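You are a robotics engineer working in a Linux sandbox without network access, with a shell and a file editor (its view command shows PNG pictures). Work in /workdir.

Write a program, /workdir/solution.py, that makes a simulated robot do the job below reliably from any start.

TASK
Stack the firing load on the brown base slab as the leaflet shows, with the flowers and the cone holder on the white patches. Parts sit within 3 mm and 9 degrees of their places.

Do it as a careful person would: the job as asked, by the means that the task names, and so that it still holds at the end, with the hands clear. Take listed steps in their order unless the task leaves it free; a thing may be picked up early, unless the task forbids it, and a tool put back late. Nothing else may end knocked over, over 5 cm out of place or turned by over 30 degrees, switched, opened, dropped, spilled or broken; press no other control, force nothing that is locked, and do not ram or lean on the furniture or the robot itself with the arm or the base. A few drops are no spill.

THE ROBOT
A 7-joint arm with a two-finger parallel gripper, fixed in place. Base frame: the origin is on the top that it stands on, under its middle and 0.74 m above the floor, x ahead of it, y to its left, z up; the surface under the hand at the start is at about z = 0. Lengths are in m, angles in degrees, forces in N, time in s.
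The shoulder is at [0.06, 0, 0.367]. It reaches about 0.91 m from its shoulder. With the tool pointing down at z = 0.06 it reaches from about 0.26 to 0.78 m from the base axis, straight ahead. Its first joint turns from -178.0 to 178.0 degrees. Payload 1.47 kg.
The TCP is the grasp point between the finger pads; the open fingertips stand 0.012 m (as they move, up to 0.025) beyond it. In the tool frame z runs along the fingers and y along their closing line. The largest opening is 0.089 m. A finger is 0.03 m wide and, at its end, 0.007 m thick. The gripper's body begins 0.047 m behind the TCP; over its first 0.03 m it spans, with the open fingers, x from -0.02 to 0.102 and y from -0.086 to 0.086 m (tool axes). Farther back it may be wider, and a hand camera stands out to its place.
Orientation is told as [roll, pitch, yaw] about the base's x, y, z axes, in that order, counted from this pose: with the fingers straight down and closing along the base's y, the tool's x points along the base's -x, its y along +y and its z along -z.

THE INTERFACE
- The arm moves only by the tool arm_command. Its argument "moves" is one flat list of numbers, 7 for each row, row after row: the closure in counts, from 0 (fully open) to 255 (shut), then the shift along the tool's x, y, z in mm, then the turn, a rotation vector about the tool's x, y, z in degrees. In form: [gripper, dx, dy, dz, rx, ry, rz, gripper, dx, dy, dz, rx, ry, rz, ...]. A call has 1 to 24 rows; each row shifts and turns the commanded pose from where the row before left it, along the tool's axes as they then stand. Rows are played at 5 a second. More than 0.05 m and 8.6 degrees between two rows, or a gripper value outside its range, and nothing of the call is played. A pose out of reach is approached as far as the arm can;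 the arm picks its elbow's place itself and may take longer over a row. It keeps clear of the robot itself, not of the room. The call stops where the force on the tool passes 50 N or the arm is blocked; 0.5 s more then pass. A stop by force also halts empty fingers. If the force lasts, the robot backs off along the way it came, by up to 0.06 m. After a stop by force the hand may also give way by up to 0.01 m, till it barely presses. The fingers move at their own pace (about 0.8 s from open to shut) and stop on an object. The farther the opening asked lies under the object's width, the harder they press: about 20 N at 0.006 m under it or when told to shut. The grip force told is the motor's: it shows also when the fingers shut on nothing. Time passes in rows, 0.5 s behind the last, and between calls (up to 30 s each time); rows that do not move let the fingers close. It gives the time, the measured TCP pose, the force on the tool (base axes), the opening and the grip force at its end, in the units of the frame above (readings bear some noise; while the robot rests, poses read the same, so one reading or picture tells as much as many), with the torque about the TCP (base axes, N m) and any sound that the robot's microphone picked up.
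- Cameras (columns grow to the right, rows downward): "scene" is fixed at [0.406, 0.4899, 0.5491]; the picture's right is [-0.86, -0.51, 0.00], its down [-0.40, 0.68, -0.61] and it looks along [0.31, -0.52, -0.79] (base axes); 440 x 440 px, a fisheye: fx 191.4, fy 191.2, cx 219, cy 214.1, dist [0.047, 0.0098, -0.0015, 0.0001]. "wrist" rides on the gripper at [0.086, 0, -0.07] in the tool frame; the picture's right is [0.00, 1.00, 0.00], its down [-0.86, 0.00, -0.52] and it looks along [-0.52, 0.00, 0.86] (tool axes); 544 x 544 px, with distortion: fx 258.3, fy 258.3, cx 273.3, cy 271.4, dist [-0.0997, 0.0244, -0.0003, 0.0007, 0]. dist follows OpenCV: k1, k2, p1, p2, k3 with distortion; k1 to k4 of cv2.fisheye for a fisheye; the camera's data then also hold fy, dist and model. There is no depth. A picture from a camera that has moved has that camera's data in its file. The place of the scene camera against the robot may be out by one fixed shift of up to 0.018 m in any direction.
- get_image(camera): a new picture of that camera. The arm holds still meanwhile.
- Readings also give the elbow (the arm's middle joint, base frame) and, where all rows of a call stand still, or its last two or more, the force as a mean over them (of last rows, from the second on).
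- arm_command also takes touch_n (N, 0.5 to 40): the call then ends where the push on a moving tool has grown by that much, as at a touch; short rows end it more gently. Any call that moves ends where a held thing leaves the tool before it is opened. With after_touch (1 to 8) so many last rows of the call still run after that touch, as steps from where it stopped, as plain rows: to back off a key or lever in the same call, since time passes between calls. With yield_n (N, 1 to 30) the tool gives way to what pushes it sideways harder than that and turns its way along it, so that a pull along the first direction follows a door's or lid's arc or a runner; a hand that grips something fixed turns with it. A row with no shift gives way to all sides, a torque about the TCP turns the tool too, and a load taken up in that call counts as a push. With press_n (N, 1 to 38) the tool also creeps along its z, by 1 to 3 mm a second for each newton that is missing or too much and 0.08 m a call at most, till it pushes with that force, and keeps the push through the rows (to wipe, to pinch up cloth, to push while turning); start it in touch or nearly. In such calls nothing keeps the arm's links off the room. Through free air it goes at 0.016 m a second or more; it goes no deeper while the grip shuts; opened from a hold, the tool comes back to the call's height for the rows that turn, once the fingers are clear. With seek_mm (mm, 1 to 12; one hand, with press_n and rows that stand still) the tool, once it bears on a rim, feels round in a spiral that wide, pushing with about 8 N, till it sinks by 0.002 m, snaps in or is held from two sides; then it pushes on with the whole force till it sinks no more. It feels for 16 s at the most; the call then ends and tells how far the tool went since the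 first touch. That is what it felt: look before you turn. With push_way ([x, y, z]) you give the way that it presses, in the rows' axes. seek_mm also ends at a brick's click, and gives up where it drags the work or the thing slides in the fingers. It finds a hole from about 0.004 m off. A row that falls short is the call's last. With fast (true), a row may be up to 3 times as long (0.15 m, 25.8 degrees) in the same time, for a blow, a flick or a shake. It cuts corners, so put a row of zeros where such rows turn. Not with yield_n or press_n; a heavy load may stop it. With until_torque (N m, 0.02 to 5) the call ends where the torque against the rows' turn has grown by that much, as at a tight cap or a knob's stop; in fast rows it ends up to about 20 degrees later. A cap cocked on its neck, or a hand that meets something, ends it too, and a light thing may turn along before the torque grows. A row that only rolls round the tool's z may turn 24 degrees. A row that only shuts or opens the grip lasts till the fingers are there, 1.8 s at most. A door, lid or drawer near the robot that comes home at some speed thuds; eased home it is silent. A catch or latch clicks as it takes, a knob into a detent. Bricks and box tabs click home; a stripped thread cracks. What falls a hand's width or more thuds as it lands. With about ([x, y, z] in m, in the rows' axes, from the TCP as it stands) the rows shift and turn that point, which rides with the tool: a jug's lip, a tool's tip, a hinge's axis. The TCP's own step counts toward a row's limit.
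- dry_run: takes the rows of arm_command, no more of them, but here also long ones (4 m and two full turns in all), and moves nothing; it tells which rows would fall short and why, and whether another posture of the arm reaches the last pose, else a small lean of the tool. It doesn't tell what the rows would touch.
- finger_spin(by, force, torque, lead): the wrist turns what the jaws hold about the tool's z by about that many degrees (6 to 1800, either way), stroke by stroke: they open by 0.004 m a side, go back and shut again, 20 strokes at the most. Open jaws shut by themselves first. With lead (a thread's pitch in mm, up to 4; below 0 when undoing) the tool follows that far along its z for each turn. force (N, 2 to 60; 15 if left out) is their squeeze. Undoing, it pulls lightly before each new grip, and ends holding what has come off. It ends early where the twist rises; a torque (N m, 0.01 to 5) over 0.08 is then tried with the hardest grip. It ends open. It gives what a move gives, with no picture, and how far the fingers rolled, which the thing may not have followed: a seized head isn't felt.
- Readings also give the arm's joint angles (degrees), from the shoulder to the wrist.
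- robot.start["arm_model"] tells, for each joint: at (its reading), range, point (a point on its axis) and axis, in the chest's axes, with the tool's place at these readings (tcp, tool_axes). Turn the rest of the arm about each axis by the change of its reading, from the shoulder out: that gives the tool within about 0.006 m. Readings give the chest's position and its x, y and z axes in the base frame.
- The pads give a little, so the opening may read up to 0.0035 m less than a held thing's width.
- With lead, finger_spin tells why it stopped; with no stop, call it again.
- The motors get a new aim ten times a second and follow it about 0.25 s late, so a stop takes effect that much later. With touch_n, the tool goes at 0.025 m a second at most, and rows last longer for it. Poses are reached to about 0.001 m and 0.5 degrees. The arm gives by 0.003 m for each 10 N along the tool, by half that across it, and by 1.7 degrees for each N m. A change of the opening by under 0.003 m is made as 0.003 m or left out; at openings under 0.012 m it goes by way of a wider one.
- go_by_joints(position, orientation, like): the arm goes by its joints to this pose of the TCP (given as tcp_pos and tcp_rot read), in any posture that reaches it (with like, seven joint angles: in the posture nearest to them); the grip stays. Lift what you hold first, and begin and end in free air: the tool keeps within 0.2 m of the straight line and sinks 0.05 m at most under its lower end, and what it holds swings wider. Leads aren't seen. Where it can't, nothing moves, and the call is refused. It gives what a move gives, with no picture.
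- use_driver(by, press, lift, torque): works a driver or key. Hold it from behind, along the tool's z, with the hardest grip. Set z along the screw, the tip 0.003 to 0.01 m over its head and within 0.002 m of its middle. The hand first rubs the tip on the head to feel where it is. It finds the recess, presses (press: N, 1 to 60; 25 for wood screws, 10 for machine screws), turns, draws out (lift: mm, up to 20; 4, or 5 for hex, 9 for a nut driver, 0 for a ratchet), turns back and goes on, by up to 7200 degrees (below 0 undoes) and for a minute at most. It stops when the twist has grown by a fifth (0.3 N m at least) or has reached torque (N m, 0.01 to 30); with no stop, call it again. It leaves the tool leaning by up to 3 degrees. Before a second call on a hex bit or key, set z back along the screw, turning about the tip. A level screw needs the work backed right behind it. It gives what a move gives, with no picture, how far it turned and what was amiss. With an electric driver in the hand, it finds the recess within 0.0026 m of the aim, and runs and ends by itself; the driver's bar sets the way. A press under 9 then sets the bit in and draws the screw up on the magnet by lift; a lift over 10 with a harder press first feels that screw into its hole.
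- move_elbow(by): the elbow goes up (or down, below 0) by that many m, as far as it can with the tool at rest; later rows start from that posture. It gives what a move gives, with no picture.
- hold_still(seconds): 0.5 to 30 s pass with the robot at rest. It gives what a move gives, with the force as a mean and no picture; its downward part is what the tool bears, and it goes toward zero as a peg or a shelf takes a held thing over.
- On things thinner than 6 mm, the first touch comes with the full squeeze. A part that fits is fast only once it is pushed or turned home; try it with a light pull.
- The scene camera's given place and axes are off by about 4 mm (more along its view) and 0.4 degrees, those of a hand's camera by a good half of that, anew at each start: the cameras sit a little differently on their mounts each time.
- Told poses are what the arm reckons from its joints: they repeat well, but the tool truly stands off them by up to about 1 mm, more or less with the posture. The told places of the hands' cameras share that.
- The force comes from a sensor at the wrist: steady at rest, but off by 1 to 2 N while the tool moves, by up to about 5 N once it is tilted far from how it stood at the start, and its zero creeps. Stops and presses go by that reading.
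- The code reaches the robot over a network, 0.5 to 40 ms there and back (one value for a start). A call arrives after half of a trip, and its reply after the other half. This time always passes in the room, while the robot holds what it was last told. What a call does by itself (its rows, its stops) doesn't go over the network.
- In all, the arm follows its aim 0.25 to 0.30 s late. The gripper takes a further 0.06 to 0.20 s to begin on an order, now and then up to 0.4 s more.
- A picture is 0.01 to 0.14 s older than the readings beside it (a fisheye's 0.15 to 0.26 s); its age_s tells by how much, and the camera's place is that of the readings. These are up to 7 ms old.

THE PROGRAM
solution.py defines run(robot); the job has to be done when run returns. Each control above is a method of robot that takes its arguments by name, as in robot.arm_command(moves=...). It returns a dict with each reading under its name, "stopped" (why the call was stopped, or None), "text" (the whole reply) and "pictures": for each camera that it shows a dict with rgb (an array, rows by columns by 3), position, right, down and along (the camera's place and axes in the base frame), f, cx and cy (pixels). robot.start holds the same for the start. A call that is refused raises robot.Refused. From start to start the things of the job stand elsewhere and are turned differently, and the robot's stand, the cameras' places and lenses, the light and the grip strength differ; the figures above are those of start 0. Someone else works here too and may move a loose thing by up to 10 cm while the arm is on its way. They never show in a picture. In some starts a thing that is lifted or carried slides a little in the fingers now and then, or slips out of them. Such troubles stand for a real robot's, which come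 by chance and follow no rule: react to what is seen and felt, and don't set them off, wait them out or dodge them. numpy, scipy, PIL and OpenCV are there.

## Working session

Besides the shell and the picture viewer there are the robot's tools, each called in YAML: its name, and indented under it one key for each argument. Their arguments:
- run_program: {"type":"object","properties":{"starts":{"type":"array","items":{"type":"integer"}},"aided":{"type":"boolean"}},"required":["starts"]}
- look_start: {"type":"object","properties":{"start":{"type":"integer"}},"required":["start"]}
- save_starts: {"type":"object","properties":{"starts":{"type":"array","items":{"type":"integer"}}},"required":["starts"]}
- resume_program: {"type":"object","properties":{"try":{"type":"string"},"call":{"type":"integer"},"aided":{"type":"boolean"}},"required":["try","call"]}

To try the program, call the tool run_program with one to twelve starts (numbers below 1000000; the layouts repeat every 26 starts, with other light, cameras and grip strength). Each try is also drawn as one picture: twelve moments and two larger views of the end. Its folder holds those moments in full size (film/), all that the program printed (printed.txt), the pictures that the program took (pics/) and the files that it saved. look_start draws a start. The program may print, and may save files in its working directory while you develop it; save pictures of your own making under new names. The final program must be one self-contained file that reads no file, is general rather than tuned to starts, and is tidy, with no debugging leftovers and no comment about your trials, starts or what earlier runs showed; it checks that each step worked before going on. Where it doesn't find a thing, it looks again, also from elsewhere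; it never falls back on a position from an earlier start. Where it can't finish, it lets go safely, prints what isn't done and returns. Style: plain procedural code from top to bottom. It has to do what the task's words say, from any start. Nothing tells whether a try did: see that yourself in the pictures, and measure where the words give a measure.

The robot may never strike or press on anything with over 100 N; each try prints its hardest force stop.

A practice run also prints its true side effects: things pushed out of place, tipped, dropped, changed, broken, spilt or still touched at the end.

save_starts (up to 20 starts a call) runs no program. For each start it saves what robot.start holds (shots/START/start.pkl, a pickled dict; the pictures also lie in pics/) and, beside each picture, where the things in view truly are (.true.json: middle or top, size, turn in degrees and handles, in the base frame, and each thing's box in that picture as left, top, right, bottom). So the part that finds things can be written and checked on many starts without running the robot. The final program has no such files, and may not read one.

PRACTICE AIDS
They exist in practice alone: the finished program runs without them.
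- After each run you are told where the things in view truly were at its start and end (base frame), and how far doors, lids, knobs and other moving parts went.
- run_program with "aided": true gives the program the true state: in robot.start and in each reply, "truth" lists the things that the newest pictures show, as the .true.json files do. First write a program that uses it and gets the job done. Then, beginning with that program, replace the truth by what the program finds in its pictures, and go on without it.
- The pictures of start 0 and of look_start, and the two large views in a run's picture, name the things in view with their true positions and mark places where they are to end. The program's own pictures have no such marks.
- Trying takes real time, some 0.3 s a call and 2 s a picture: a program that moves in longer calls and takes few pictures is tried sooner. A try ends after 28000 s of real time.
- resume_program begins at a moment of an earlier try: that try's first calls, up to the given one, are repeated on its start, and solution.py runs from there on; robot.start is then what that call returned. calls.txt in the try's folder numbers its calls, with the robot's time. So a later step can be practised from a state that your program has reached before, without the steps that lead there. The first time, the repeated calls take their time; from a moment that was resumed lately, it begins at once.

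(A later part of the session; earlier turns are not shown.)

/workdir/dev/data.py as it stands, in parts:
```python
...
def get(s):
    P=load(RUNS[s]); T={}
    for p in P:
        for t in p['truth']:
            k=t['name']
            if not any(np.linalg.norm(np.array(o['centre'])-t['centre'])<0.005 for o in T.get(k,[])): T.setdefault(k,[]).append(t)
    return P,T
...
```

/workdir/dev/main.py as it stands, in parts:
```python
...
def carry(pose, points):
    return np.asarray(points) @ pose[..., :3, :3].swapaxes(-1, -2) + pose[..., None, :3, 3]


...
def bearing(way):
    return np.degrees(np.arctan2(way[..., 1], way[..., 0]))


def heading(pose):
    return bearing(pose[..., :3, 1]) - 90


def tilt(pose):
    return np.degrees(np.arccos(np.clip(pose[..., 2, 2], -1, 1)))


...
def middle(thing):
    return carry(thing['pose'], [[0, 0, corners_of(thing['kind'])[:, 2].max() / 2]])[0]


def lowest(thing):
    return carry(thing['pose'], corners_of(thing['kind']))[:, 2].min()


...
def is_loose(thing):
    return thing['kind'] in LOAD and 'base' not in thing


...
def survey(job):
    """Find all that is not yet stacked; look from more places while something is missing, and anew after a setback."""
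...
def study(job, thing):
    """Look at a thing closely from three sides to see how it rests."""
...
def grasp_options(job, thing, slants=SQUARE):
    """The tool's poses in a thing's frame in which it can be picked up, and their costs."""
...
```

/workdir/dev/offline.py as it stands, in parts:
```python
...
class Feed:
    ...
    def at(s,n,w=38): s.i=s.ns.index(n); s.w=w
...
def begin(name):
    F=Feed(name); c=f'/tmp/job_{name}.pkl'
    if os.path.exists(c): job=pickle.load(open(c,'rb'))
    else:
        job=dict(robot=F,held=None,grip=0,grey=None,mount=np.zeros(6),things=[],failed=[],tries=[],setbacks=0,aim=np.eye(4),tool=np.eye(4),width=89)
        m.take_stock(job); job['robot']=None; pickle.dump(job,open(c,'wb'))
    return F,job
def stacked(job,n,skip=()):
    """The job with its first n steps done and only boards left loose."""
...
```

run_program:
  starts: [4016,4018,4019,4020,4021,4022,4023,4024,4025,4026,4027,4028]
  aided: false

```text
start 4016: the program ran to its end; ended at 666 s after 438 calls; force stops 0; side effects: none; picture: runs/051_start4016/film.png
truly, at the start (base frame, m): kiln base slab middle [0.543, 0.004, 0.026], turned 136.0 degrees; tall kiln prop middle [0.322, 0.112, 0.056], turned 5.0 degrees; tall kiln prop middle [0.239, 0.13, 0.056], turned -57.0 degrees; tall kiln prop middle [0.292, 0.329, 0.056], turned -118.0 degrees; kiln shelf board middle [0.794, -0.096, 0.029], turned 136.0 degrees; short kiln prop middle [0.466, -0.076, 0.047], turned -9.0 degrees; short kiln prop middle [0.331, 0.241, 0.047], turned -165.0 degrees; short kiln prop middle [0.261, 0.246, 0.047], turned 103.0 degrees; kiln shelf board middle [0.68, -0.214, 0.029], turned 136.0 degrees; unfired rose middle [0.387, 0.225, 0.03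], turned 136.0 degrees; unfired dahlia middle [0.338, 0.372, 0.028], turned 149.0 degrees; unfired peony middle [0.163, 0.2, 0.03], turned -128.0 degrees; cone holder middle [0.699, 0.025, 0.02], turned 105.0 degrees; green firing cone middle [0.405, 0.322, 0.041], turned 136.0 degrees; blue firing cone middle [0.455, 0.273, 0.041], turned 136.0 degrees
truly, at the end (base frame, m): kiln base slab middle [0.543, 0.004, 0.026], turned 136.0 degrees; tall kiln prop middle [0.508, -0.032, 0.074], turned -119.0 degrees; kiln shelf board middle [0.543, 0.003, 0.166], turned 136.0 degrees; short kiln prop middle [0.508, -0.032, 0.144], turned 80.0 degrees; short kiln prop middle [0.627, -0.012, 0.144], turned -122.0 degrees; kiln shelf board middle [0.543, 0.004, 0.105], turned 136.0 degrees; unfired rose middle [0.484, 0.023, 0.048], turned 132.0 degrees; cone holder middle [0.572, 0.035, 0.038], turned 136.0 degrees; blue firing cone middle [0.551, 0.055, 0.063], turned 136.0 degrees; kiln ware board middle [0.557, 0.018, 0.012], turned 136.0 degrees; firing load leaflet middle [0.38, -0.22, 0.133], turned 135.0 degrees

start 4018: the program ran to its end; ended at 670 s after 440 calls; force stops 0; side effects: none; picture: runs/051_start4018/film.png
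truly, at the start (base frame, m): kiln base slab middle [0.436, -0.438, 0.026], turned 89.0 degrees; tall kiln prop middle [0.304, -0.231, 0.056], turned -136.0 degrees; tall kiln prop middle [0.363, -0.154, 0.056], turned -157.0 degrees; tall kiln prop middle [0.319, -0.03, 0.056], turned -126.0 degrees; kiln shelf board middle [0.534, -0.69, 0.029], turned 89.0 degrees; short kiln prop middle [0.6, -0.437, 0.047], turned 180.0 degrees; short kiln prop middle [0.535, -0.147, 0.047], turned -21.0 degrees; short kiln prop middle [0.317, -0.131, 0.047], turned 146.0 degrees; kiln shelf board middle [0.369, -0.687, 0.029], turned 89.0 degrees; unfired rose middle [0.577, -0.035, 0.03], turned 130.0 degrees; unfired dahlia middle [0.452, -0.158, 0.028], turned 92.0 degrees; unfired peony middle [0.323, -0.356, 0.03], turned 37.0 degrees; cone holder middle [0.543, -0.516, 0.02], turned 73.0 degrees; green firing cone middle [0.575, -0.121, 0.041], turned 89.0 degrees; white firing cone middle [0.572, -0.261, 0.041], turned 89.0 degrees; blue firing cone middle [0.574, -0.191, 0.041], turned 89.0 degrees
truly, at the end (base frame, m): kiln base slab middle [0.436, -0.438, 0.026], turned 89.0 degrees; kiln shelf board middle [0.436, -0.438, 0.105], turned 89.0 degrees; short kiln prop middle [0.481, -0.511, 0.144], turned -133.0 degrees; short kiln prop middle [0.386, -0.437, 0.144], turned -30.0 degrees; kiln shelf board middle [0.436, -0.438, 0.166], turned 89.0 degrees; unfired rose middle [0.409, -0.382, 0.048], turned 139.0 degrees; unfired peony middle [0.42, -0.384, 0.127], turned 26.0 degrees; cone holder middle [0.479, -0.439, 0.038], turned 89.0 degrees; blue firing cone middle [0.479, -0.41, 0.063], turned 89.0 degrees; kiln ware board middle [0.456, -0.439,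 0.012], turned 89.0 degrees; firing load leaflet middle [0.172, -0.377, 0.133], turned 90.0 degrees

start 4019: the program ran to its end; ended at 684 s after 440 calls; force stops 0; side effects: none; picture: runs/051_start4019/film.png
truly, at the start (base frame, m): kiln base slab middle [0.43, 0.435, 0.026], turned 180.0 degrees; tall kiln prop middle [0.29, 0.494, 0.056], turned -135.0 degrees; tall kiln prop middle [0.046, 0.404, 0.056], turned -3.0 degrees; tall kiln prop middle [0.13, 0.512, 0.056], turned -85.0 degrees; kiln shelf board middle [0.68, 0.538, 0.029], turned 180.0 degrees; short kiln prop middle [0.499, 0.296, 0.047], turned 55.0 degrees; short kiln prop middle [0.103, 0.314, 0.047], turned -76.0 degrees; short kiln prop middle [0.109, 0.363, 0.047], turned -157.0 degrees; kiln shelf board middle [0.68, 0.373, 0.029], turned 180.0 degrees; unfired rose middle [0.026, 0.317, 0.03], turned -154.0 degrees; unfired dahlia middle [0.028, 0.462, 0.028], turned 112.0 degrees; unfired peony middle [0.189, 0.472, 0.03], turned -84.0 degrees; cone holder middle [0.494, 0.567, 0.02], turned -165.0 degrees; green firing cone middle [0.11, 0.568, 0.041], turned 180.0 degrees; white firing cone middle [0.25, 0.568, 0.041], turned 180.0 degrees; blue firing cone middle [0.18, 0.568, 0.041], turned 180.0 degrees
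truly, at the end (base frame, m): kiln base slab middle [0.43, 0.435, 0.026], turned 180.0 degrees; tall kiln prop middle [0.358, 0.482, 0.074], turned -60.0 degrees; kiln shelf board middle [0.43, 0.435, 0.105], turned 180.0 degrees; short kiln prop middle [0.502, 0.482, 0.144], turned 55.0 degrees; short kiln prop middle [0.358, 0.482, 0.144], turned -53.0 degrees; short kiln prop middle [0.43, 0.385, 0.144], turned -58.0 degrees; kiln shelf board middle [0.43, 0.435, 0.166], turned -180.0 degrees; unfired rose middle [0.374, 0.407, 0.048], turned -59.0 degrees; unfired peony middle [0.377, 0.417, 0.127], turned -65.0 degrees; cone holder middle [0.43, 0.477, 0.038], turned -179.0 degrees; blue firing cone middle [0.401, 0.476, 0.063], turned -180.0 degrees; kiln ware board middle [0.43, 0.455, 0.012], turned 180.0 degrees; firing load leaflet middle [0.43, 0.17, 0.133], turned 180.0 degrees

start 4020: the program ran to its end; ended at 670 s after 440 calls; force stops 0; side effects: none; picture: runs/051_start4020/film.png
truly, at the start (base frame, m): kiln base slab middle [0.429, 0.432, 0.026], turned 179.0 degrees; tall kiln prop middle [0.336, 0.602, 0.056], turned 12.0 degrees; tall kiln prop middle [0.053, 0.578, 0.056], turned -44.0 degrees; tall kiln prop middle [0.134, 0.343, 0.056], turned 29.0 degrees; kiln shelf board middle [0.68, 0.533, 0.029], turned 179.0 degrees; short kiln prop middle [0.227, 0.321, 0.047], turned -80.0 degrees; short kiln prop middle [0.022, 0.467, 0.047], turned 68.0 degrees; short kiln prop middle [0.043, 0.419, 0.047], turned 73.0 degrees; kiln shelf board middle [0.678, 0.368, 0.029], turned 179.0 degrees; unfired rose middle [0.164, 0.486, 0.03], turned 179.0 degrees; unfired dahlia middle [0.079, 0.486, 0.028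], turned 179.0 degrees; unfired peony middle [0.268, 0.511, 0.03], turned -82.0 degrees; cone holder middle [0.456, 0.551, 0.02], turned -163.0 degrees; green firing cone middle [0.11, 0.568, 0.041], turned 179.0 degrees; white firing cone middle [0.25, 0.567, 0.041], turned 179.0 degrees; blue firing cone middle [0.18, 0.568, 0.041], turned 179.0 degrees
truly, at the end (base frame, m): kiln base slab middle [0.429, 0.433, 0.026], turned 179.0 degrees; tall kiln prop middle [0.358, 0.481, 0.074], turned 44.0 degrees; kiln shelf board middle [0.43, 0.433, 0.105], turned 179.0 degrees; short kiln prop middle [0.502, 0.479, 0.144], turned -31.0 degrees; short kiln prop middle [0.429, 0.383, 0.144], turned 92.0 degrees; short kiln prop middle [0.358, 0.481, 0.144], turned 142.0 degrees; kiln shelf board middle [0.429, 0.433, 0.166], turned 180.0 degrees; unfired rose middle [0.374, 0.406, 0.048], turned 168.0 degrees; unfired peony middle [0.375, 0.416, 0.127], turned -94.0 degrees; cone holder middle [0.43, 0.476, 0.038], turned 180.0 degrees; blue firing cone middle [0.401, 0.475, 0.063], turned 180.0 degrees; kiln ware board middle [0.429, 0.453, 0.012], turned 179.0 degrees; firing load leaflet middle [0.423, 0.163, 0.133], turned 179.0 degrees

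start 4021: the program ran to its end; ended at 1024 s after 652 calls; force stops 0; side effects: none; picture: runs/051_start4021/film.png
truly, at the start (base frame, m): kiln base slab middle [0.612, -0.067, 0.026], turned 135.0 degrees; tall kiln prop middle [0.631, 0.105, 0.056], turned 152.0 degrees; tall kiln prop middle [0.318, 0.071, 0.056], turned 9.0 degrees; tall kiln prop middle [0.252, 0.13, 0.056], turned -160.0 degrees; kiln shelf board middle [0.861, -0.171, 0.029], turned 135.0 degrees; short kiln prop middle [0.271, 0.251, 0.013], turned -133.0 degrees; short kiln prop middle [0.453, 0.333, 0.047], turned -47.0 degrees; short kiln prop middle [0.363, 0.087, 0.047], turned 133.0 degrees; kiln shelf board middle [0.745, -0.288, 0.029], turned 135.0 degrees; unfired rose middle [0.475, 0.169, 0.03], turned -83.0 degrees; unfired dahlia middle [0.376, 0.228, 0.028], turned 150.0 degrees; unfired peony middle [0.441, -0.042, 0.03], turned 71.0 degrees; cone holder middle [0.701, 0.011, 0.02], turned 162.0 degrees; green firing cone middle [0.479, 0.253, 0.041], turned 135.0 degrees; white firing cone middle [0.578, 0.154, 0.041], turned 135.0 degrees; blue firing cone middle [0.529, 0.204, 0.041], turned 135.0 degrees
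truly, at the end (base frame, m): kiln base slab middle [0.612, -0.067, 0.026], turned 135.0 degrees; tall kiln prop middle [0.594, 0.017, 0.074], turned -105.0 degrees; kiln shelf board middle [0.612, -0.067, 0.105], turned 135.0 degrees; short kiln prop middle [0.594, 0.016, 0.144], turned -126.0 degrees; short kiln prop middle [0.576, -0.103, 0.144], turned -55.0 degrees; short kiln prop middle [0.696, -0.085, 0.144], turned -135.0 degrees; kiln shelf board middle [0.611, -0.067, 0.166], turned 135.0 degrees; unfired rose middle [0.553, -0.048, 0.048], turned -54.0 degrees; unfired dahlia middle [0.637, -0.118, 0.125], turned 168.0 degrees; unfired peony middle [0.56, -0.041, 0.127], turned -176.0 degrees; cone holder middle [0.642, -0.037, 0.038], turned 135.0 degrees; kiln ware board middle [0.626, -0.053, 0.012], turned 135.0 degrees; firing load leaflet middle [0.437, -0.274, 0.133], turned 136.0 degrees
Setback: the tall prop slipped out of the fingers
Setback: the dahlia is not where it was seen
Setback: the arm finds no way
Setback: the board slipped out of the fingers

start 4022: the program ran to its end; ended at 671 s after 439 calls; force stops 0; side effects: none; picture: runs/051_start4022/film.png
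truly, at the start (base frame, m): kiln base slab middle [0.612, -0.067, 0.026], turned 135.0 degrees; tall kiln prop middle [0.52, -0.141, 0.056], turned 129.0 degrees; tall kiln prop middle [0.307, 0.184, 0.056], turned -2.0 degrees; tall kiln prop middle [0.433, 0.292, 0.056], turned 84.0 degrees; kiln shelf board middle [0.861, -0.171, 0.029], turned 135.0 degrees; short kiln prop middle [0.513, 0.291, 0.047], turned 175.0 degrees; short kiln prop middle [0.25, 0.145, 0.047], turned -117.0 degrees; short kiln prop middle [0.339, 0.12, 0.047], turned -145.0 degrees; kiln shelf board middle [0.745, -0.288, 0.029], turned 135.0 degrees; unfired rose middle [0.437, 0.14, 0.03], turned -24.0 degrees; unfired dahlia middle [0.399, 0.216, 0.028], turned 135.0 degrees; unfired peony middle [0.503, 0.066, 0.03], turned 95.0 degrees; cone holder middle [0.686, 0.048, 0.02], turned -99.0 degrees; green firing cone middle [0.479, 0.253, 0.041], turned 135.0 degrees; white firing cone middle [0.578, 0.154, 0.041], turned 135.0 degrees; blue firing cone middle [0.529, 0.204, 0.041], turned 135.0 degrees
truly, at the end (base frame, m): kiln base slab middle [0.612, -0.067, 0.026], turned 135.0 degrees; tall kiln prop middle [0.594, 0.017, 0.074], turned 121.0 degrees; kiln shelf board middle [0.611, -0.068, 0.105], turned 135.0 degrees; short kiln prop middle [0.576, -0.102, 0.144], turned 172.0 degrees; short kiln prop middle [0.594, 0.017, 0.144], turned -117.0 degrees; short kiln prop middle [0.695, -0.085, 0.144], turned -119.0 degrees; kiln shelf board middle [0.611, -0.067, 0.166], turned 135.0 degrees; unfired rose middle [0.553, -0.048, 0.048], turned -18.0 degrees; unfired peony middle [0.561, -0.042, 0.127], turned 139.0 degrees; cone holder middle [0.641, -0.037, 0.038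], turned 135.0 degrees; blue firing cone middle [0.621, -0.017, 0.063], turned 134.0 degrees; kiln ware board middle [0.626, -0.053, 0.012], turned 135.0 degrees; firing load leaflet middle [0.441, -0.274, 0.133], turned 133.0 degrees

start 4023: the program ran to its end; ended at 737 s after 481 calls; force stops 0; side effects: none; picture: runs/051_start4023/film.png
truly, at the start (base frame, m): kiln base slab middle [0.625, -0.08, 0.026], turned 156.0 degrees; tall kiln prop middle [0.44, 0.072, 0.056], turned 24.0 degrees; tall kiln prop middle [0.338, 0.06, 0.056], turned -158.0 degrees; tall kiln prop middle [0.399, 0.151, 0.056], turned -127.0 degrees; kiln shelf board middle [0.867, -0.173, 0.029], turned 134.0 degrees; short kiln prop middle [0.669, 0.111, 0.047], turned 62.0 degrees; short kiln prop middle [0.384, 0.081, 0.047], turned -175.0 degrees; short kiln prop middle [0.32, 0.192, 0.047], turned -123.0 degrees; kiln shelf board middle [0.749, -0.289, 0.029], turned 134.0 degrees; unfired rose middle [0.436, 0.321, 0.03], turned -159.0 degrees; unfired dahlia middle [0.447, 0.181, 0.028], turned -56.0 degrees; unfired peony middle [0.512, 0.086, 0.03], turned -144.0 degrees; cone holder middle [0.711, 0.024, 0.02], turned 134.0 degrees; green firing cone middle [0.489, 0.254, 0.041], turned 134.0 degrees; white firing cone middle [0.587, 0.154, 0.041], turned 134.0 degrees; blue firing cone middle [0.538, 0.204, 0.041], turned 134.0 degrees
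truly, at the end (base frame, m): kiln base slab middle [0.625, -0.08, 0.026], turned 156.0 degrees; tall kiln prop middle [0.71, -0.066, 0.074], turned 38.0 degrees; tall kiln prop middle [0.578, -0.007, 0.074], turned 167.0 degrees; kiln shelf board middle [0.625, -0.08, 0.105], turned 156.0 degrees; short kiln prop middle [0.71, -0.067, 0.144], turned 134.0 degrees; short kiln prop middle [0.605, -0.126, 0.144], turned -146.0 degrees; short kiln prop middle [0.579, -0.008, 0.144], turned -24.0 degrees; kiln shelf board middle [0.626, -0.081, 0.166], turned 156.0 degrees; unfired rose middle [0.563, -0.083, 0.048], turned -138.0 degrees; unfired peony middle [0.569, -0.074, 0.127], turned -76.0 degrees; cone holder middle [0.643, -0.041, 0.038], turned 156.0 degrees; green firing cone middle [0.669, -0.053, 0.063], turned 156.0 degrees; white firing cone middle [0.642, -0.041, 0.063], turned 156.0 degrees; blue firing cone middle [0.616, -0.03, 0.063], turned 155.0 degrees; kiln ware board middle [0.633, -0.053, 0.012], turned 134.0 degrees; firing load leaflet middle [0.43, -0.273, 0.133], turned 139.0 degrees

start 4024: the program ran to its end; ended at 705 s after 457 calls; force stops 0; side effects: none; picture: runs/051_start4024/film.png
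truly, at the start (base frame, m): kiln base slab middle [0.612, -0.067, 0.026], turned 135.0 degrees; tall kiln prop middle [0.606, 0.192, 0.056], turned 2.0 degrees; tall kiln prop middle [0.491, 0.299, 0.056], turned -159.0 degrees; tall kiln prop middle [0.254, 0.146, 0.056], turned -175.0 degrees; kiln shelf board middle [0.861, -0.171, 0.029], turned 135.0 degrees; short kiln prop middle [0.445, -0.088, 0.047], turned 142.0 degrees; short kiln prop middle [0.361, 0.103, 0.047], turned 13.0 degrees; short kiln prop middle [0.314, 0.069, 0.047], turned 21.0 degrees; kiln shelf board middle [0.745, -0.288, 0.029], turned 135.0 degrees; unfired rose middle [0.46, 0.157, 0.03], turned 135.0 degrees; unfired dahlia middle [0.416, 0.31, 0.028], turned 39.0 degrees; unfired peony middle [0.41, 0.05, 0.03], turned -172.0 degrees; cone holder middle [0.704, 0.025, 0.02], turned 135.0 degrees; green firing cone middle [0.479, 0.253, 0.041], turned 135.0 degrees; white firing cone middle [0.578, 0.154, 0.041], turned 135.0 degrees; blue firing cone middle [0.529, 0.204, 0.041], turned 135.0 degrees
truly, at the end (base frame, m): kiln base slab middle [0.612, -0.067, 0.026], turned 135.0 degrees; tall kiln prop middle [0.594, 0.017, 0.074], turned -77.0 degrees; kiln shelf board middle [0.612, -0.067, 0.105], turned 135.0 degrees; short kiln prop middle [0.576, -0.103, 0.144], turned 156.0 degrees; short kiln prop middle [0.696, -0.085, 0.144], turned 6.0 degrees; short kiln prop middle [0.594, 0.017, 0.144], turned 98.0 degrees; kiln shelf board middle [0.611, -0.067, 0.166], turned 135.0 degrees; unfired rose middle [0.553, -0.047, 0.048], turned 138.0 degrees; unfired peony middle [0.561, -0.042, 0.127], turned -158.0 degrees; cone holder middle [0.642, -0.037, 0.038],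 turned 135.0 degrees; blue firing cone middle [0.621, -0.017, 0.063], turned 134.0 degrees; kiln ware board middle [0.626, -0.053, 0.012], turned 135.0 degrees; firing load leaflet middle [0.406, -0.246, 0.133], turned 136.0 degrees

start 4025: the program ran to its end; ended at 1656 s after 1005 calls; force stops 0; side effects: none; picture: runs/051_start4025/film.png
truly, at the start (base frame, m): kiln base slab middle [0.605, -0.061, 0.026], turned 136.0 degrees; tall kiln prop middle [0.404, 0.027, 0.056], turned -63.0 degrees; tall kiln prop middle [0.344, 0.131, 0.056], turned 169.0 degrees; tall kiln prop middle [0.295, 0.081, 0.056], turned -124.0 degrees; kiln shelf board middle [0.856, -0.161, 0.029], turned 136.0 degrees; short kiln prop middle [0.456, -0.085, 0.047], turned 155.0 degrees; short kiln prop middle [0.521, 0.252, 0.047], turned -52.0 degrees; short kiln prop middle [0.326, 0.2, 0.047], turned 8.0 degrees; kiln shelf board middle [0.741, -0.28, 0.029], turned 136.0 degrees; unfired rose middle [0.45, 0.16, 0.03], turned 136.0 degrees; unfired dahlia middle [0.401, 0.237, 0.028], turned 31.0 degrees; unfired peony middle [0.55, 0.106, 0.03], turned -32.0 degrees; cone holder middle [0.756, -0.025, 0.02], turned -150.0 degrees; green firing cone middle [0.468, 0.257, 0.041], turned 136.0 degrees; white firing cone middle [0.569, 0.16, 0.041], turned 136.0 degrees; blue firing cone middle [0.518, 0.208, 0.041], turned 136.0 degrees
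truly, at the end (base frame, m): kiln base slab middle [0.605, -0.061, 0.026], turned 136.0 degrees; tall kiln prop middle [0.571, -0.097, 0.074], turned -66.0 degrees; tall kiln prop middle [0.69, -0.078, 0.074], turned 165.0 degrees; tall kiln prop middle [0.587, 0.023, 0.074], turned -30.0 degrees; kiln shelf board middle [0.605, -0.061, 0.105], turned 136.0 degrees; short kiln prop middle [0.397, -0.078, 0.013], turned 52.0 degrees; short kiln prop middle [0.57, -0.097, 0.144], turned -64.0 degrees; short kiln prop middle [0.689, -0.078, 0.144], turned 51.0 degrees; kiln shelf board middle [0.741, -0.28, 0.029], turned 136.0 degrees; unfired rose middle [0.546, -0.042, 0.048], turned 151.0 degrees; unfired dahlia middle [0.632, -0.112, 0.125], turned 10.0 degrees; unfired peony middle [0.554, -0.036, 0.127], turned -35.0 degrees; cone holder middle [0.635, -0.031, 0.038], turned 135.0 degrees; green firing cone middle [0.655, -0.052, 0.063], turned 135.0 degrees; firing load leaflet middle [0.424, -0.255, 0.133], turned 135.0 degrees; kiln ware board middle [0.619, -0.047, 0.012], turned 136.0 degrees
Setback: the short prop slipped out of the fingers
Setback: the short prop cannot be picked up
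Setback: the short prop cannot be picked up
Setback: the short prop cannot be picked up
Setback: the short prop cannot be picked up
Setback: the short prop cannot be picked up
Setback: the short prop cannot be picked up
Setback: the short prop cannot be picked up
Setback: the short prop cannot be picked up
Setback: the short prop cannot be picked up
Setback: the short prop cannot be picked up
Setback: the short prop cannot be picked up
Setback: the short prop cannot be picked up
Setback: the short prop cannot be picked up
Setback: the short prop cannot be picked up
Setback: the short prop cannot be picked up
Not done: the short prop is not in its place on the board.
Not done: the board is not in its place on the board.

start 4026: the program ran to its end; ended at 786 s after 524 calls; force stops 0; side effects: none; picture: runs/051_start4026/film.png
truly, at the start (base frame, m): kiln base slab middle [0.541, 0.004, 0.026], turned 135.0 degrees; tall kiln prop middle [0.317, 0.093, 0.056], turned -57.0 degrees; tall kiln prop middle [0.262, 0.115, 0.056], turned 101.0 degrees; tall kiln prop middle [0.206, 0.226, 0.056], turned 93.0 degrees; kiln shelf board middle [0.791, -0.1, 0.029], turned 135.0 degrees; short kiln prop middle [0.159, 0.112, 0.012], turned 137.0 degrees; short kiln prop middle [0.344, 0.192, 0.047], turned -140.0 degrees; short kiln prop middle [0.27, 0.207, 0.047], turned -47.0 degrees; kiln shelf board middle [0.674, -0.217, 0.029], turned 135.0 degrees; unfired rose middle [0.356, 0.26, 0.03], turned 129.0 degrees; unfired dahlia middle [0.329, 0.352, 0.028], turned 169.0 degrees; unfired peony middle [0.491, 0.152, 0.03], turned 0.0 degrees; cone holder middle [0.66, 0.072, 0.02], turned 67.0 degrees; green firing cone middle [0.408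, 0.324, 0.041], turned 135.0 degrees; white firing cone middle [0.507, 0.225, 0.041], turned 135.0 degrees; blue firing cone middle [0.458, 0.274, 0.041], turned 135.0 degrees
truly, at the end (base frame, m): kiln base slab middle [0.541, 0.004, 0.026], turned 135.0 degrees; tall kiln prop middle [0.506, -0.032, 0.074], turned -58.0 degrees; kiln shelf board middle [0.541, 0.004, 0.166], turned 135.0 degrees; short kiln prop middle [0.506, -0.032, 0.144], turned -150.0 degrees; short kiln prop middle [0.625, -0.015, 0.144], turned -47.0 degrees; kiln shelf board middle [0.541, 0.004, 0.105], turned 135.0 degrees; unfired rose middle [0.481, 0.024, 0.048], turned 161.0 degrees; cone holder middle [0.572, 0.034, 0.038], turned 135.0 degrees; blue firing cone middle [0.551, 0.054, 0.063], turned 135.0 degrees; kiln ware board middle [0.555, 0.018, 0.012], turned 135.0 degrees; firing load leaflet middle [0.365, -0.202, 0.133], turned 133.0 degrees

start 4027: the program ran to its end; ended at 840 s after 536 calls; force stops 0; side effects: none; picture: runs/051_start4027/film.png
truly, at the start (base frame, m): kiln base slab middle [0.703, -0.069, 0.026], turned -139.0 degrees; tall kiln prop middle [0.39, -0.039, 0.056], turned -134.0 degrees; tall kiln prop middle [0.35, 0.046, 0.056], turned 135.0 degrees; tall kiln prop middle [0.407, 0.184, 0.056], turned -30.0 degrees; kiln shelf board middle [0.861, -0.171, 0.029], turned 135.0 degrees; short kiln prop middle [0.564, -0.038, 0.047], turned -34.0 degrees; short kiln prop middle [0.377, 0.238, 0.047], turned 93.0 degrees; short kiln prop middle [0.365, 0.125, 0.047], turned -158.0 degrees; kiln shelf board middle [0.745, -0.288, 0.029], turned 135.0 degrees; unfired rose middle [0.46, 0.157, 0.03], turned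 135.0 degrees; unfired dahlia middle [0.418, 0.285, 0.028], turned -37.0 degrees; unfired peony middle [0.552, -0.151, 0.03], turned -102.0 degrees; cone holder middle [0.628, 0.099, 0.02], turned -41.0 degrees; white firing cone middle [0.578, 0.154, 0.041], turned 135.0 degrees; blue firing cone middle [0.529, 0.204, 0.041], turned 135.0 degrees; firing load leaflet middle [0.425, -0.254, 0.133], turned 135.0 degrees
truly, at the end (base frame, m): kiln base slab middle [0.703, -0.069, 0.026], turned -139.0 degrees; tall kiln prop middle [0.618, -0.08, 0.074], turned -138.0 degrees; tall kiln prop middle [0.727, 0.013, 0.074], turned 56.0 degrees; kiln shelf board middle [0.703, -0.069, 0.105], turned -139.0 degrees; short kiln prop middle [0.736, -0.107, 0.144], turned 53.0 degrees; short kiln prop middle [0.618, -0.081, 0.144], turned -109.0 degrees; short kiln prop middle [0.727, 0.013, 0.144], turned -30.0 degrees; kiln shelf board middle [0.703, -0.069, 0.166], turned -139.0 degrees; unfired rose middle [0.679, -0.125, 0.048], turned -155.0 degrees; unfired peony middle [0.674, -0.118, 0.127], turned 48.0 degrees; cone holder middle [0.676, -0.037, 0.038], turned -139.0 degrees; blue firing cone middle [0.654, -0.056, 0.063], turned -139.0 degrees; kiln ware board middle [0.626, -0.053, 0.012], turned 135.0 degrees; firing load leaflet middle [0.425, -0.254, 0.133], turned 135.0 degrees
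Setback: the board slipped out of the fingers

start 4028: the program ran to its end; ended at 705 s after 460 calls; force stops 0; side effects: none; picture: runs/051_start4028/film.png
truly, at the start (base frame, m): kiln base slab middle [0.612, -0.067, 0.026], turned 135.0 degrees; tall kiln prop middle [0.634, -0.23, 0.056], turned -134.0 degrees; tall kiln prop middle [0.422, 0.124, 0.056], turned -13.0 degrees; tall kiln prop middle [0.303, 0.197, 0.056], turned 89.0 degrees; kiln shelf board middle [0.861, -0.171, 0.029], turned 135.0 degrees; short kiln prop middle [0.484, 0.006, 0.047], turned 66.0 degrees; short kiln prop middle [0.51, 0.269, 0.047], turned -126.0 degrees; short kiln prop middle [0.33, 0.084, 0.047], turned -35.0 degrees; kiln shelf board middle [0.745, -0.288, 0.029], turned 135.0 degrees; unfired rose middle [0.431, 0.319, 0.03], turned 6.0 degrees; unfired dahlia middle [0.247, 0.127, 0.028], turned -83.0 degrees; unfired peony middle [0.446, -0.074, 0.03], turned -176.0 degrees; cone holder middle [0.704, 0.025, 0.02], turned 135.0 degrees; green firing cone middle [0.479, 0.253, 0.041], turned 135.0 degrees; white firing cone middle [0.578, 0.154, 0.041], turned 135.0 degrees; blue firing cone middle [0.529, 0.204, 0.041], turned 135.0 degrees
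truly, at the end (base frame, m): kiln base slab middle [0.612, -0.067, 0.026], turned 135.0 degrees; tall kiln prop middle [0.595, 0.017, 0.074], turned -128.0 degrees; kiln shelf board middle [0.612, -0.067, 0.105], turned 135.0 degrees; short kiln prop middle [0.696, -0.085, 0.144], turned 171.0 degrees; short kiln prop middle [0.577, -0.102, 0.144], turned 82.0 degrees; short kiln prop middle [0.594, 0.017, 0.144], turned 33.0 degrees; kiln shelf board middle [0.612, -0.067, 0.166], turned 135.0 degrees; unfired rose middle [0.554, -0.049, 0.048], turned 0.0 degrees; unfired peony middle [0.56, -0.041, 0.127], turned -175.0 degrees; cone holder middle [0.642, -0.038, 0.038], turned 134.0 degrees; blue firing cone middle [0.622, -0.018, 0.063], turned 134.0 degrees; kiln ware board middle [0.626, -0.053, 0.012], turned 135.0 degrees; firing load leaflet middle [0.449, -0.287, 0.133], turned 136.0 degrees
```

```bash
cd /workdir; cmp solution.py dev/main.py && echo same; ls runs | tail -14; ls runs/051_start4025; ls runs/051_start4025/pics | wc -l; sed -n 1,12p dev/t_pics.py; wc -l runs/051_start4025/calls.txt
```

```text
same
049_start3036
050_start3031
051_start4016
051_start4018
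051_start4019
051_start4020
051_start4021
051_start4022
051_start4023
051_start4024
051_start4025
051_start4026
051_start4027
051_start4028
calls.txt
film
film.png
pics
printed.txt
solution.py
486
import glob,json,os,sys,numpy as np,cv2
d=glob.glob('/workdir/runs/'+sys.argv[1]+'*')[0]
fs=sorted(glob.glob(d+'/pics/*wrist.json'),key=lambda f:int(os.path.basename(f).split('_')[0]))[1:]
calls=[l.split()[0] for l in open(d+'/calls.txt') if 'get_image' in l]
if sys.argv[2]=='list':
    for f,c in zip(fs,calls):
        n=int(os.path.basename(f).split('_')[0])
        if not int(sys.argv[3])<=n<=int(sys.argv[4]): continue
        j=json.load(open(f)); p=np.array(j['position']); a=np.array(j['along']); dn=np.array(j['down'])
        z=0.857*a-0.515*dn; x=-0.515*a-0.857*dn; tcp=p*1000-86*x+70*z
        print(f'{n}(c{c})',*np.round(tcp).astype(int),end=' | ')
else:
1004 runs/051_start4025/calls.txt
```

View /workdir/runs/051_start4025/film.png

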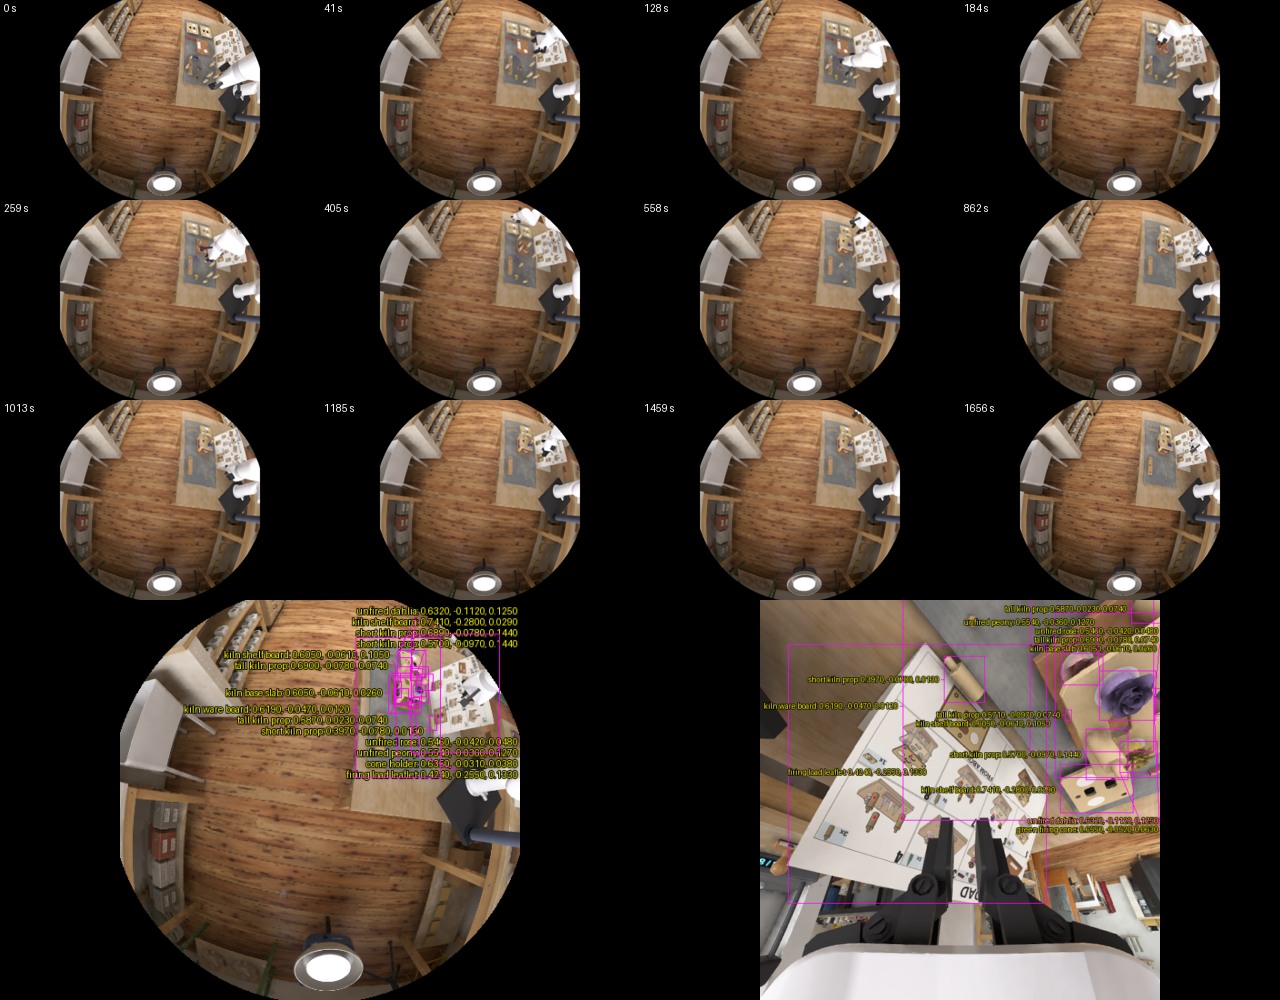

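```bash
cd /workdir/dev; cat t_pics.py | sed -n 12,40p; cat offline.py; cat t_2007.py | head -60; python t_pics.py 051_start4025 list 70 130
```

```text
else:
    ims=[]
    for n in sys.argv[2:]:
        im=cv2.imread(f'{d}/pics/{int(n):03d}_wrist.png')[:450]; im=(255*(im/255)**0.8).astype(np.uint8)
        cv2.putText(im,str(n),(5,25),0,0.8,(0,255,0),2); ims.append(cv2.resize(im,None,fx=0.7,fy=0.7,interpolation=cv2.INTER_AREA))
    c=min(4,len(ims)); ims+=[ims[0]*0]*(-len(ims)%c)
    cv2.imwrite('/tmp/o.png',np.vstack([np.hstack(ims[i:i+c]) for i in range(0,len(ims),c)]))
import sys,json,glob,os,pickle;sys.path.insert(0,'/workdir/dev')
from data import *
import main as m
AX=m.Rotation.from_matrix(np.array([[0,1,0],[-0.857,0,-0.515],[-0.515,0,0.857]]).T).as_matrix()
class Feed:
    """Stands in for the arm: pictures come from a try's folder, in order."""
    def __init__(s,name):
        s.d=glob.glob('/workdir/runs/'+name+'*')[0]
        s.ns=sorted(int(os.path.basename(f).split('_')[0]) for f in glob.glob(s.d+'/pics/*wrist.json'))[1:]; s.i=0; s.w=89
        s.start={'tcp_pos':[0.4,0,0.3]}
        m.travel=m.reach_for=lambda job,goal,**k:job.update(aim=goal,tool=goal)
        m.snap=s.snap; m.look_at=lambda job,*a:s.snap(job)
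    def at(s,n,w=38): s.i=s.ns.index(n); s.w=w
    def snap(s,job):
        f=f'{s.d}/pics/{s.ns[s.i]:03d}_wrist.png'; p=json.load(open(f[:-3]+'json')); p['rgb']=cv2.imread(f)[...,::-1].copy()
        v=m.make_view(p,job['mount'],[]); tool=v['told']@np.linalg.inv(m.frame((86,0,-70),AX)); v['n']=s.ns[s.i]; s.i+=1
        v['fingers']=np.split(m.carry(tool,m.finger_points(s.w,s.w)),2)
        return m.develop(v,job['mat'],job['grey']) if job['grey'] is not None else v
def begin(name):
    F=Feed(name); c=f'/tmp/job_{name}.pkl'
    if os.path.exists(c): job=pickle.load(open(c,'rb'))
    else:
        job=dict(robot=F,held=None,grip=0,grey=None,mount=np.zeros(6),things=[],failed=[],tries=[],setbacks=0,aim=np.eye(4),tool=np.eye(4),width=89)
        m.take_stock(job); job['robot']=None; pickle.dump(job,open(c,'wb'))
    return F,job
def stacked(job,n,skip=()):
    """The job with its first n steps done and only boards left loose."""
    slab=[t for t in job['things'] if t['kind']=='slab'][0]; bases={'slab':slab}; G=[]
    for i,st in enumerate(m.STEPS[:n]):
        g=dict(kind=st[0],pose=bases[st[1]]['pose']@m.frame(st[2]),base=bases[st[1]],step=st); bases.setdefault(st[0],g)
        if i not in skip: G.append(g)
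    boards=[t for t in job['things'] if t['kind']=='board']; boards.sort(key=lambda t:-np.hypot(*t['pose'][:2,3]))
    return dict(job,things=[t for t in job['things'] if not m.is_loose(t)]+boards[n>8:][:2-(n>8)]+G)
from offline import *
F,job0=begin('044_start2007')
job=stacked(job0,14,skip=(11,)); F.at(639); m.survey(job)
for t in job['things']:
    if m.is_loose(t): print(t['kind'],m.middle(t),m.tilt(t['pose']),t['support'])
t=[t for t in job['things'] if m.is_loose(t) and 'prop' in t['kind']][0]
F.at(672); m.study(job,t); print(m.middle(t),m.tilt(t['pose']),m.bearing(t['pose'][:3,2]),m.lowest(t),t['support'])
print(m.grasp_options(job,t)[1]); g,c=m.grasp_options(job,t,m.ASKEW); print(np.sort(c)[:20])
if len(c): T=t['pose']@g[c.argmin()]; print(T[:3,3],m.heading(T),T[:3,:3],m.opening_for(t,g[c.argmin()]))
job['robot']=None; pickle.dump(job,open('/tmp/state2007.pkl','wb'))
71(c59) 453 162 151 | 75(c62) 445 165 151 | 81(c67) 448 161 104 | 92(c76) 545 -41 87 | 98(c82) 544 -42 106 | 103(c86) 603 -45 199 | 106(c89) 600 -73 199 | 112(c94) 754 -24 105 | 122(c103) 633 -30 86 | 129(c109) 634 -30 108 | 
```

```bash
cd /workdir; grep -n "" runs/051_start4025/calls.txt | sed -n '345,440p' | cut -c1-170
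```

```text
345:345 532.7 s arm_command
346:346 534.7 s arm_command
347:347 536.2 s hold_still
348:348 537.3 s go_by_joints
349:349 538.8 s arm_command
350:350 539.8 s hold_still
351:351 539.8 s get_image
352:352 540.7 s arm_command
353:353 543.9 s arm_command
354:354 545.0 s arm_command
355:355 546.3 s arm_command
356:356 547.4 s hold_still
357:357 547.4 s get_image
358:358 548.4 s arm_command
359:359 551.9 s go_by_joints
360:360 553.0 s hold_still
361:361 553.0 s get_image
362:362 557.0 s go_by_joints
363:363 558.0 s hold_still
364:364 558.0 s get_image
365:365 565.3 s arm_command
366:366 568.9 s go_by_joints
367:367 569.6 s arm_command
368:368 570.6 s hold_still
369:369 570.6 s get_image
370:370 571.5 s arm_command
371:371 574.4 s arm_command
372:372 575.6 s arm_command
373:373 576.7 s arm_command
374:374 577.9 s arm_command
375:375 580.0 s go_by_joints
376:376 581.5 s arm_command
377:377 582.5 s hold_still
378:378 582.5 s get_image
379:379 583.4 s arm_command
380:380 587.1 s arm_command
381:381 588.3 s arm_command
382:382 589.6 s arm_command
383:383 590.6 s hold_still
384:384 590.6 s get_image
385:385 595.9 s arm_command
386:386 596.7 s arm_command
387:387 599.1 s go_by_joints
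388:388 601.0 s arm_command
389:389 602.0 s hold_still
390:390 602.0 s get_image
391:391 602.9 s arm_command
392:392 605.9 s arm_command
393:393 607.0 s arm_command
394:394 608.2 s arm_command
395:395 609.2 s arm_command
396:396 611.6 s go_by_joints
397:397 612.6 s hold_still
398:398 612.6 s get_image
399:399 613.5 s arm_command
400:400 617.2 s arm_command
401:401 618.4 s arm_command
402:402 619.7 s arm_command
403:403 620.7 s hold_still
404:404 620.7 s get_image
405:405 622.3 s arm_command
406:406 623.1 s arm_command
407:407 625.5 s go_by_joints
408:408 626.8 s arm_command
409:409 627.8 s hold_still
410:410 627.9 s get_image
411:411 628.7 s arm_command
412:412 631.7 s arm_command
413:413 632.8 s arm_command
414:414 633.8 s arm_command
415:415 635.2 s arm_command
416:416 636.3 s arm_command
417:417 637.5 s arm_command
418:418 640.0 s go_by_joints
419:419 641.0 s hold_still
420:420 641.0 s get_image
421:421 642.7 s go_by_joints
422:422 643.7 s hold_still
423:423 643.8 s get_image
424:424 645.7 s go_by_joints
425:425 646.7 s hold_still
426:426 646.7 s get_image
427:427 649.0 s go_by_joints
428:428 650.0 s hold_still
429:429 650.1 s get_image
430:430 651.6 s go_by_joints
431:431 652.6 s hold_still
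432:432 652.6 s get_image
433:433 655.3 s go_by_joints
434:434 656.3 s hold_still
435:435 656.3 s get_image
436:436 679.1 s go_by_joints
437:437 680.1 s hold_still
438:438 680.1 s get_image
439:439 684.1 s go_by_joints
440:440 685.1 s hold_still
```

```bash
cd /workdir/dev; python t_pics.py 051_start4025 list 440 600; echo; cat wrap.py | head -5; ls /workdir/runs/051_start4025/pics | sed -n '190,200p'
```

```text
440(c398) 688 -77 198 | 447(c404) 688 -76 208 | 453(c410) 455 -85 129 | 463(c420) 737 -249 294 | 466(c423) 681 -94 294 | 469(c426) 483 -111 294 | 472(c429) 501 108 294 | 476(c432) 367 207 294 | 479(c435) 339 -37 279 | 482(c438) 604 -46 278 | 485(c441) 601 -73 278 | 490(c445) 399 -81 135 | 495(c450) 400 -80 136 | 500(c455) 395 -72 136 | 504(c459) 735 -244 293 | 507(c462) 710 -97 293 | 510(c465) 511 -115 293 | 513(c468) 529 104 293 | 516(c471) 362 205 293 | 521(c475) 307 -88 259 | 526(c480) 604 -46 278 | 529(c483) 601 -74 279 | 533(c487) 399 -82 135 | 539(c492) 400 -81 136 | 544(c497) 396 -72 135 | 548(c501) 762 -161 293 | 551(c504) 714 -50 301 | 554(c507) 540 -105 293 | 557(c510) 557 113 293 | 560(c513) 372 210 294 | 563(c516) 348 -31 280 | 567(c519) 604 -46 278 | 570(c522) 601 -73 279 | 574(c526) 399 -82 135 | 579(c531) 401 -81 135 | 584(c536) 395 -73 135 | 588(c540) 752 -168 293 | 591(c543) 717 -47 301 | 594(c546) 534 -108 293 | 597(c549) 578 133 293 | 600(c552) 393 229 293 | 
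import sys,time,pickle,traceback,os,importlib.util
import numpy as np
spec=importlib.util.spec_from_file_location('main',os.environ.get('MAIN','/workdir/dev/main.py')); m=importlib.util.module_from_spec(spec); spec.loader.exec_module(m)
np.set_printoptions(precision=1,suppress=True,linewidth=200)
LOG=dict(fits=[],n=0,calls=0,truth={},time={},err=[]); J={}; STOP=[None]; LIMIT=[1300]
447_wrist.png
453_wrist.json
453_wrist.png
463_wrist.json
463_wrist.png
466_wrist.json
466_wrist.png
469_wrist.json
469_wrist.png
472_wrist.json
472_wrist.png
```

```bash
cd /workdir/dev; python t_pics.py 051_start4025 453 469 479 490 495 500 533 539
```

```text
(no output)
```

View /tmp/o.png

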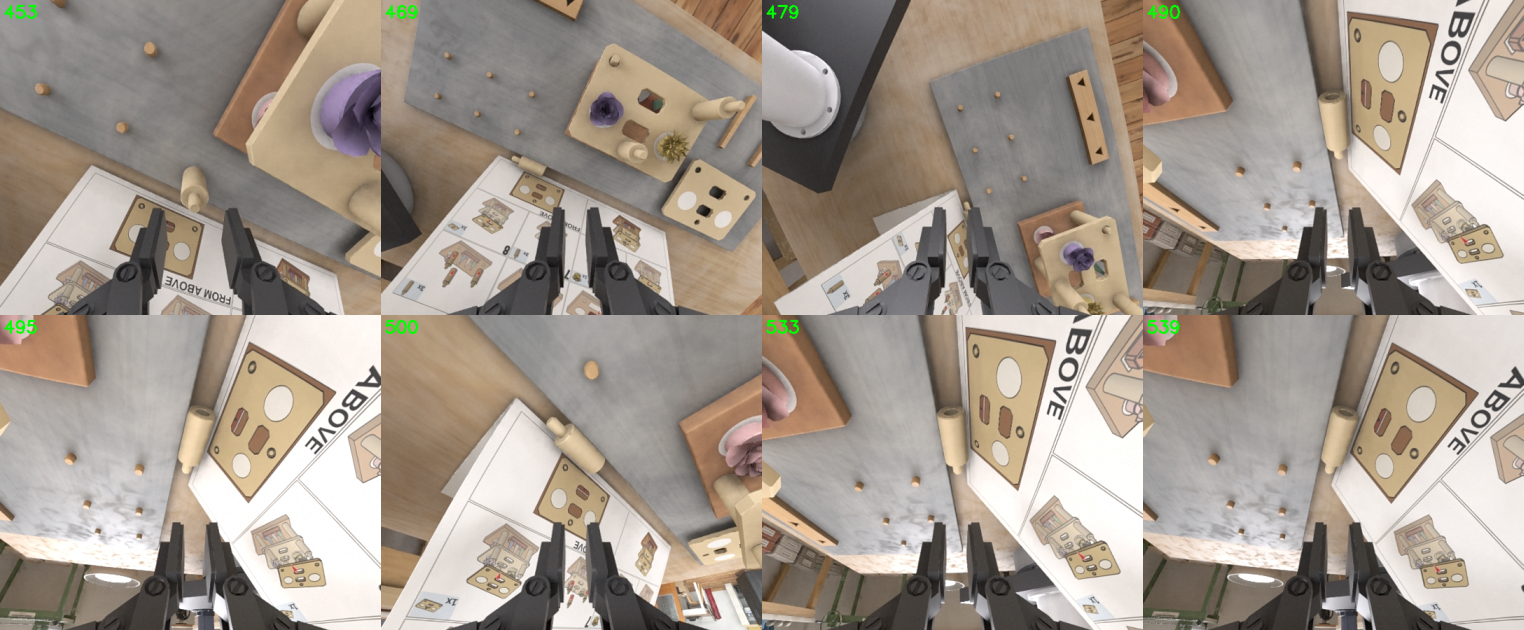

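```bash
cd /workdir/dev; cat t_mc.py; cat > t_4025.py <<'E'
from offline import *
np.set_printoptions(precision=1,suppress=True,linewidth=200)
F,job0=begin('051_start4025')
job=stacked(job0,13); F.at(463); m.survey(job)
inv=np.linalg.inv(job['mat'])
for t in job['things']:
    if m.is_loose(t) or t['kind'] in('leaflet','slab'): print(t['kind'],(inv@t['pose'])[:3,3],m.heading(inv@t['pose']),m.tilt(t['pose']),t.get('support'))
t=[t for t in job['things'] if m.is_loose(t) and 'prop' in t['kind']][0]
F.at(490); m.study(job,t); print(m.middle(t),m.carry(inv,[m.middle(t)]),m.tilt(t['pose']),m.bearing((inv@t['pose'])[:3,2]),m.lowest(t),t['support'])
print('in leaflet frame',m.carry(np.linalg.inv(job['things'][2]['pose']),[m.middle(t)]))
print(m.grasp_options(job,t)[1]); g,c=m.grasp_options(job,t,m.ASKEW); print(np.sort(c)[:20])
job['robot']=None; pickle.dump(job,open('/tmp/state4025.pkl','wb'))
E
time python t_4025.py
```

```text
from offline import *
import time
F,job0=begin(sys.argv[1]); kind=sys.argv[2]; n=int(sys.argv[3]); lean=float(sys.argv[5])
job=stacked(job0,n,skip=(11,) if n==14 else ()); mat=job['mat']; slab=[t for t in job['things'] if t['kind']=='slab'][0]
H=m.height_map(job['things']); G=m.ground_map(job['things']); rng=np.random.default_rng(1)
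out=[]
while len(out)<int(sys.argv[4]):
    p=m.carry(slab['pose'],[(rng.uniform(-200,200),rng.uniform(-170,170),0)])[0]; p[2]=m.height_at(G,p)
    t=dict(kind=kind,pose=m.frame(p)@m.resting(kind,m.turn('z',rng.uniform(0,360))@m.turn('x',lean)))
    C=m.carry(t['pose'],m.corners_of(kind)); C=np.r_[C,(C+C[::-1])/2]
    if (C[:,2]<m.height_at(H,C)-0.5).any() or p[2]>13: continue
    J=dict(job,things=job['things']+[t]); a=m.grasp_options(J,t)[1].min(initial=np.inf); b=a
    if not np.isfinite(a):
        t0=time.time(); g,c=m.grasp_options(J,t,m.ASKEW); b=c.min(initial=np.inf)
        l=np.linalg.inv(slab['pose'])@t['pose']; print(m.middle(dict(t,pose=l))[:2].round(),round(float(m.bearing(l[:3,2]))),np.round(b),len(c),round(time.time()-t0,1),end=' | ',flush=True)
    out.append((a,b))
o=np.isfinite(np.array(out)); print('\nn',len(o),'plain',o[:,0].mean(),'askew',o[:,1].mean())
leaflet [ -6.8 190.7   0. ] -0.6960433993533712 8.537736462515939e-07 0.6829268292682927
slab [-0.2 19.5 12. ] 0.05092740123208728 1.2074182697257333e-06 0.9099715099715099
board [-250.    81.7   24. ] 0.06264708001451424 8.537736462515939e-07 0.8243351063829788
short prop [102.7 176.7  15.4] -1.7270605374684607 92.1946588358589 0.7323129251700681
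[396.2 -77.   12.5] [[137.5 176.7  12.5]] 89.8422197084465 -0.25626034090338995 0.0 0.848605577689243
in leaflet frame [[144.4 -12.3  12.5]]
[]
[]
real	1m25.849s
user	1m25.140s
sys	0m0.832s
```

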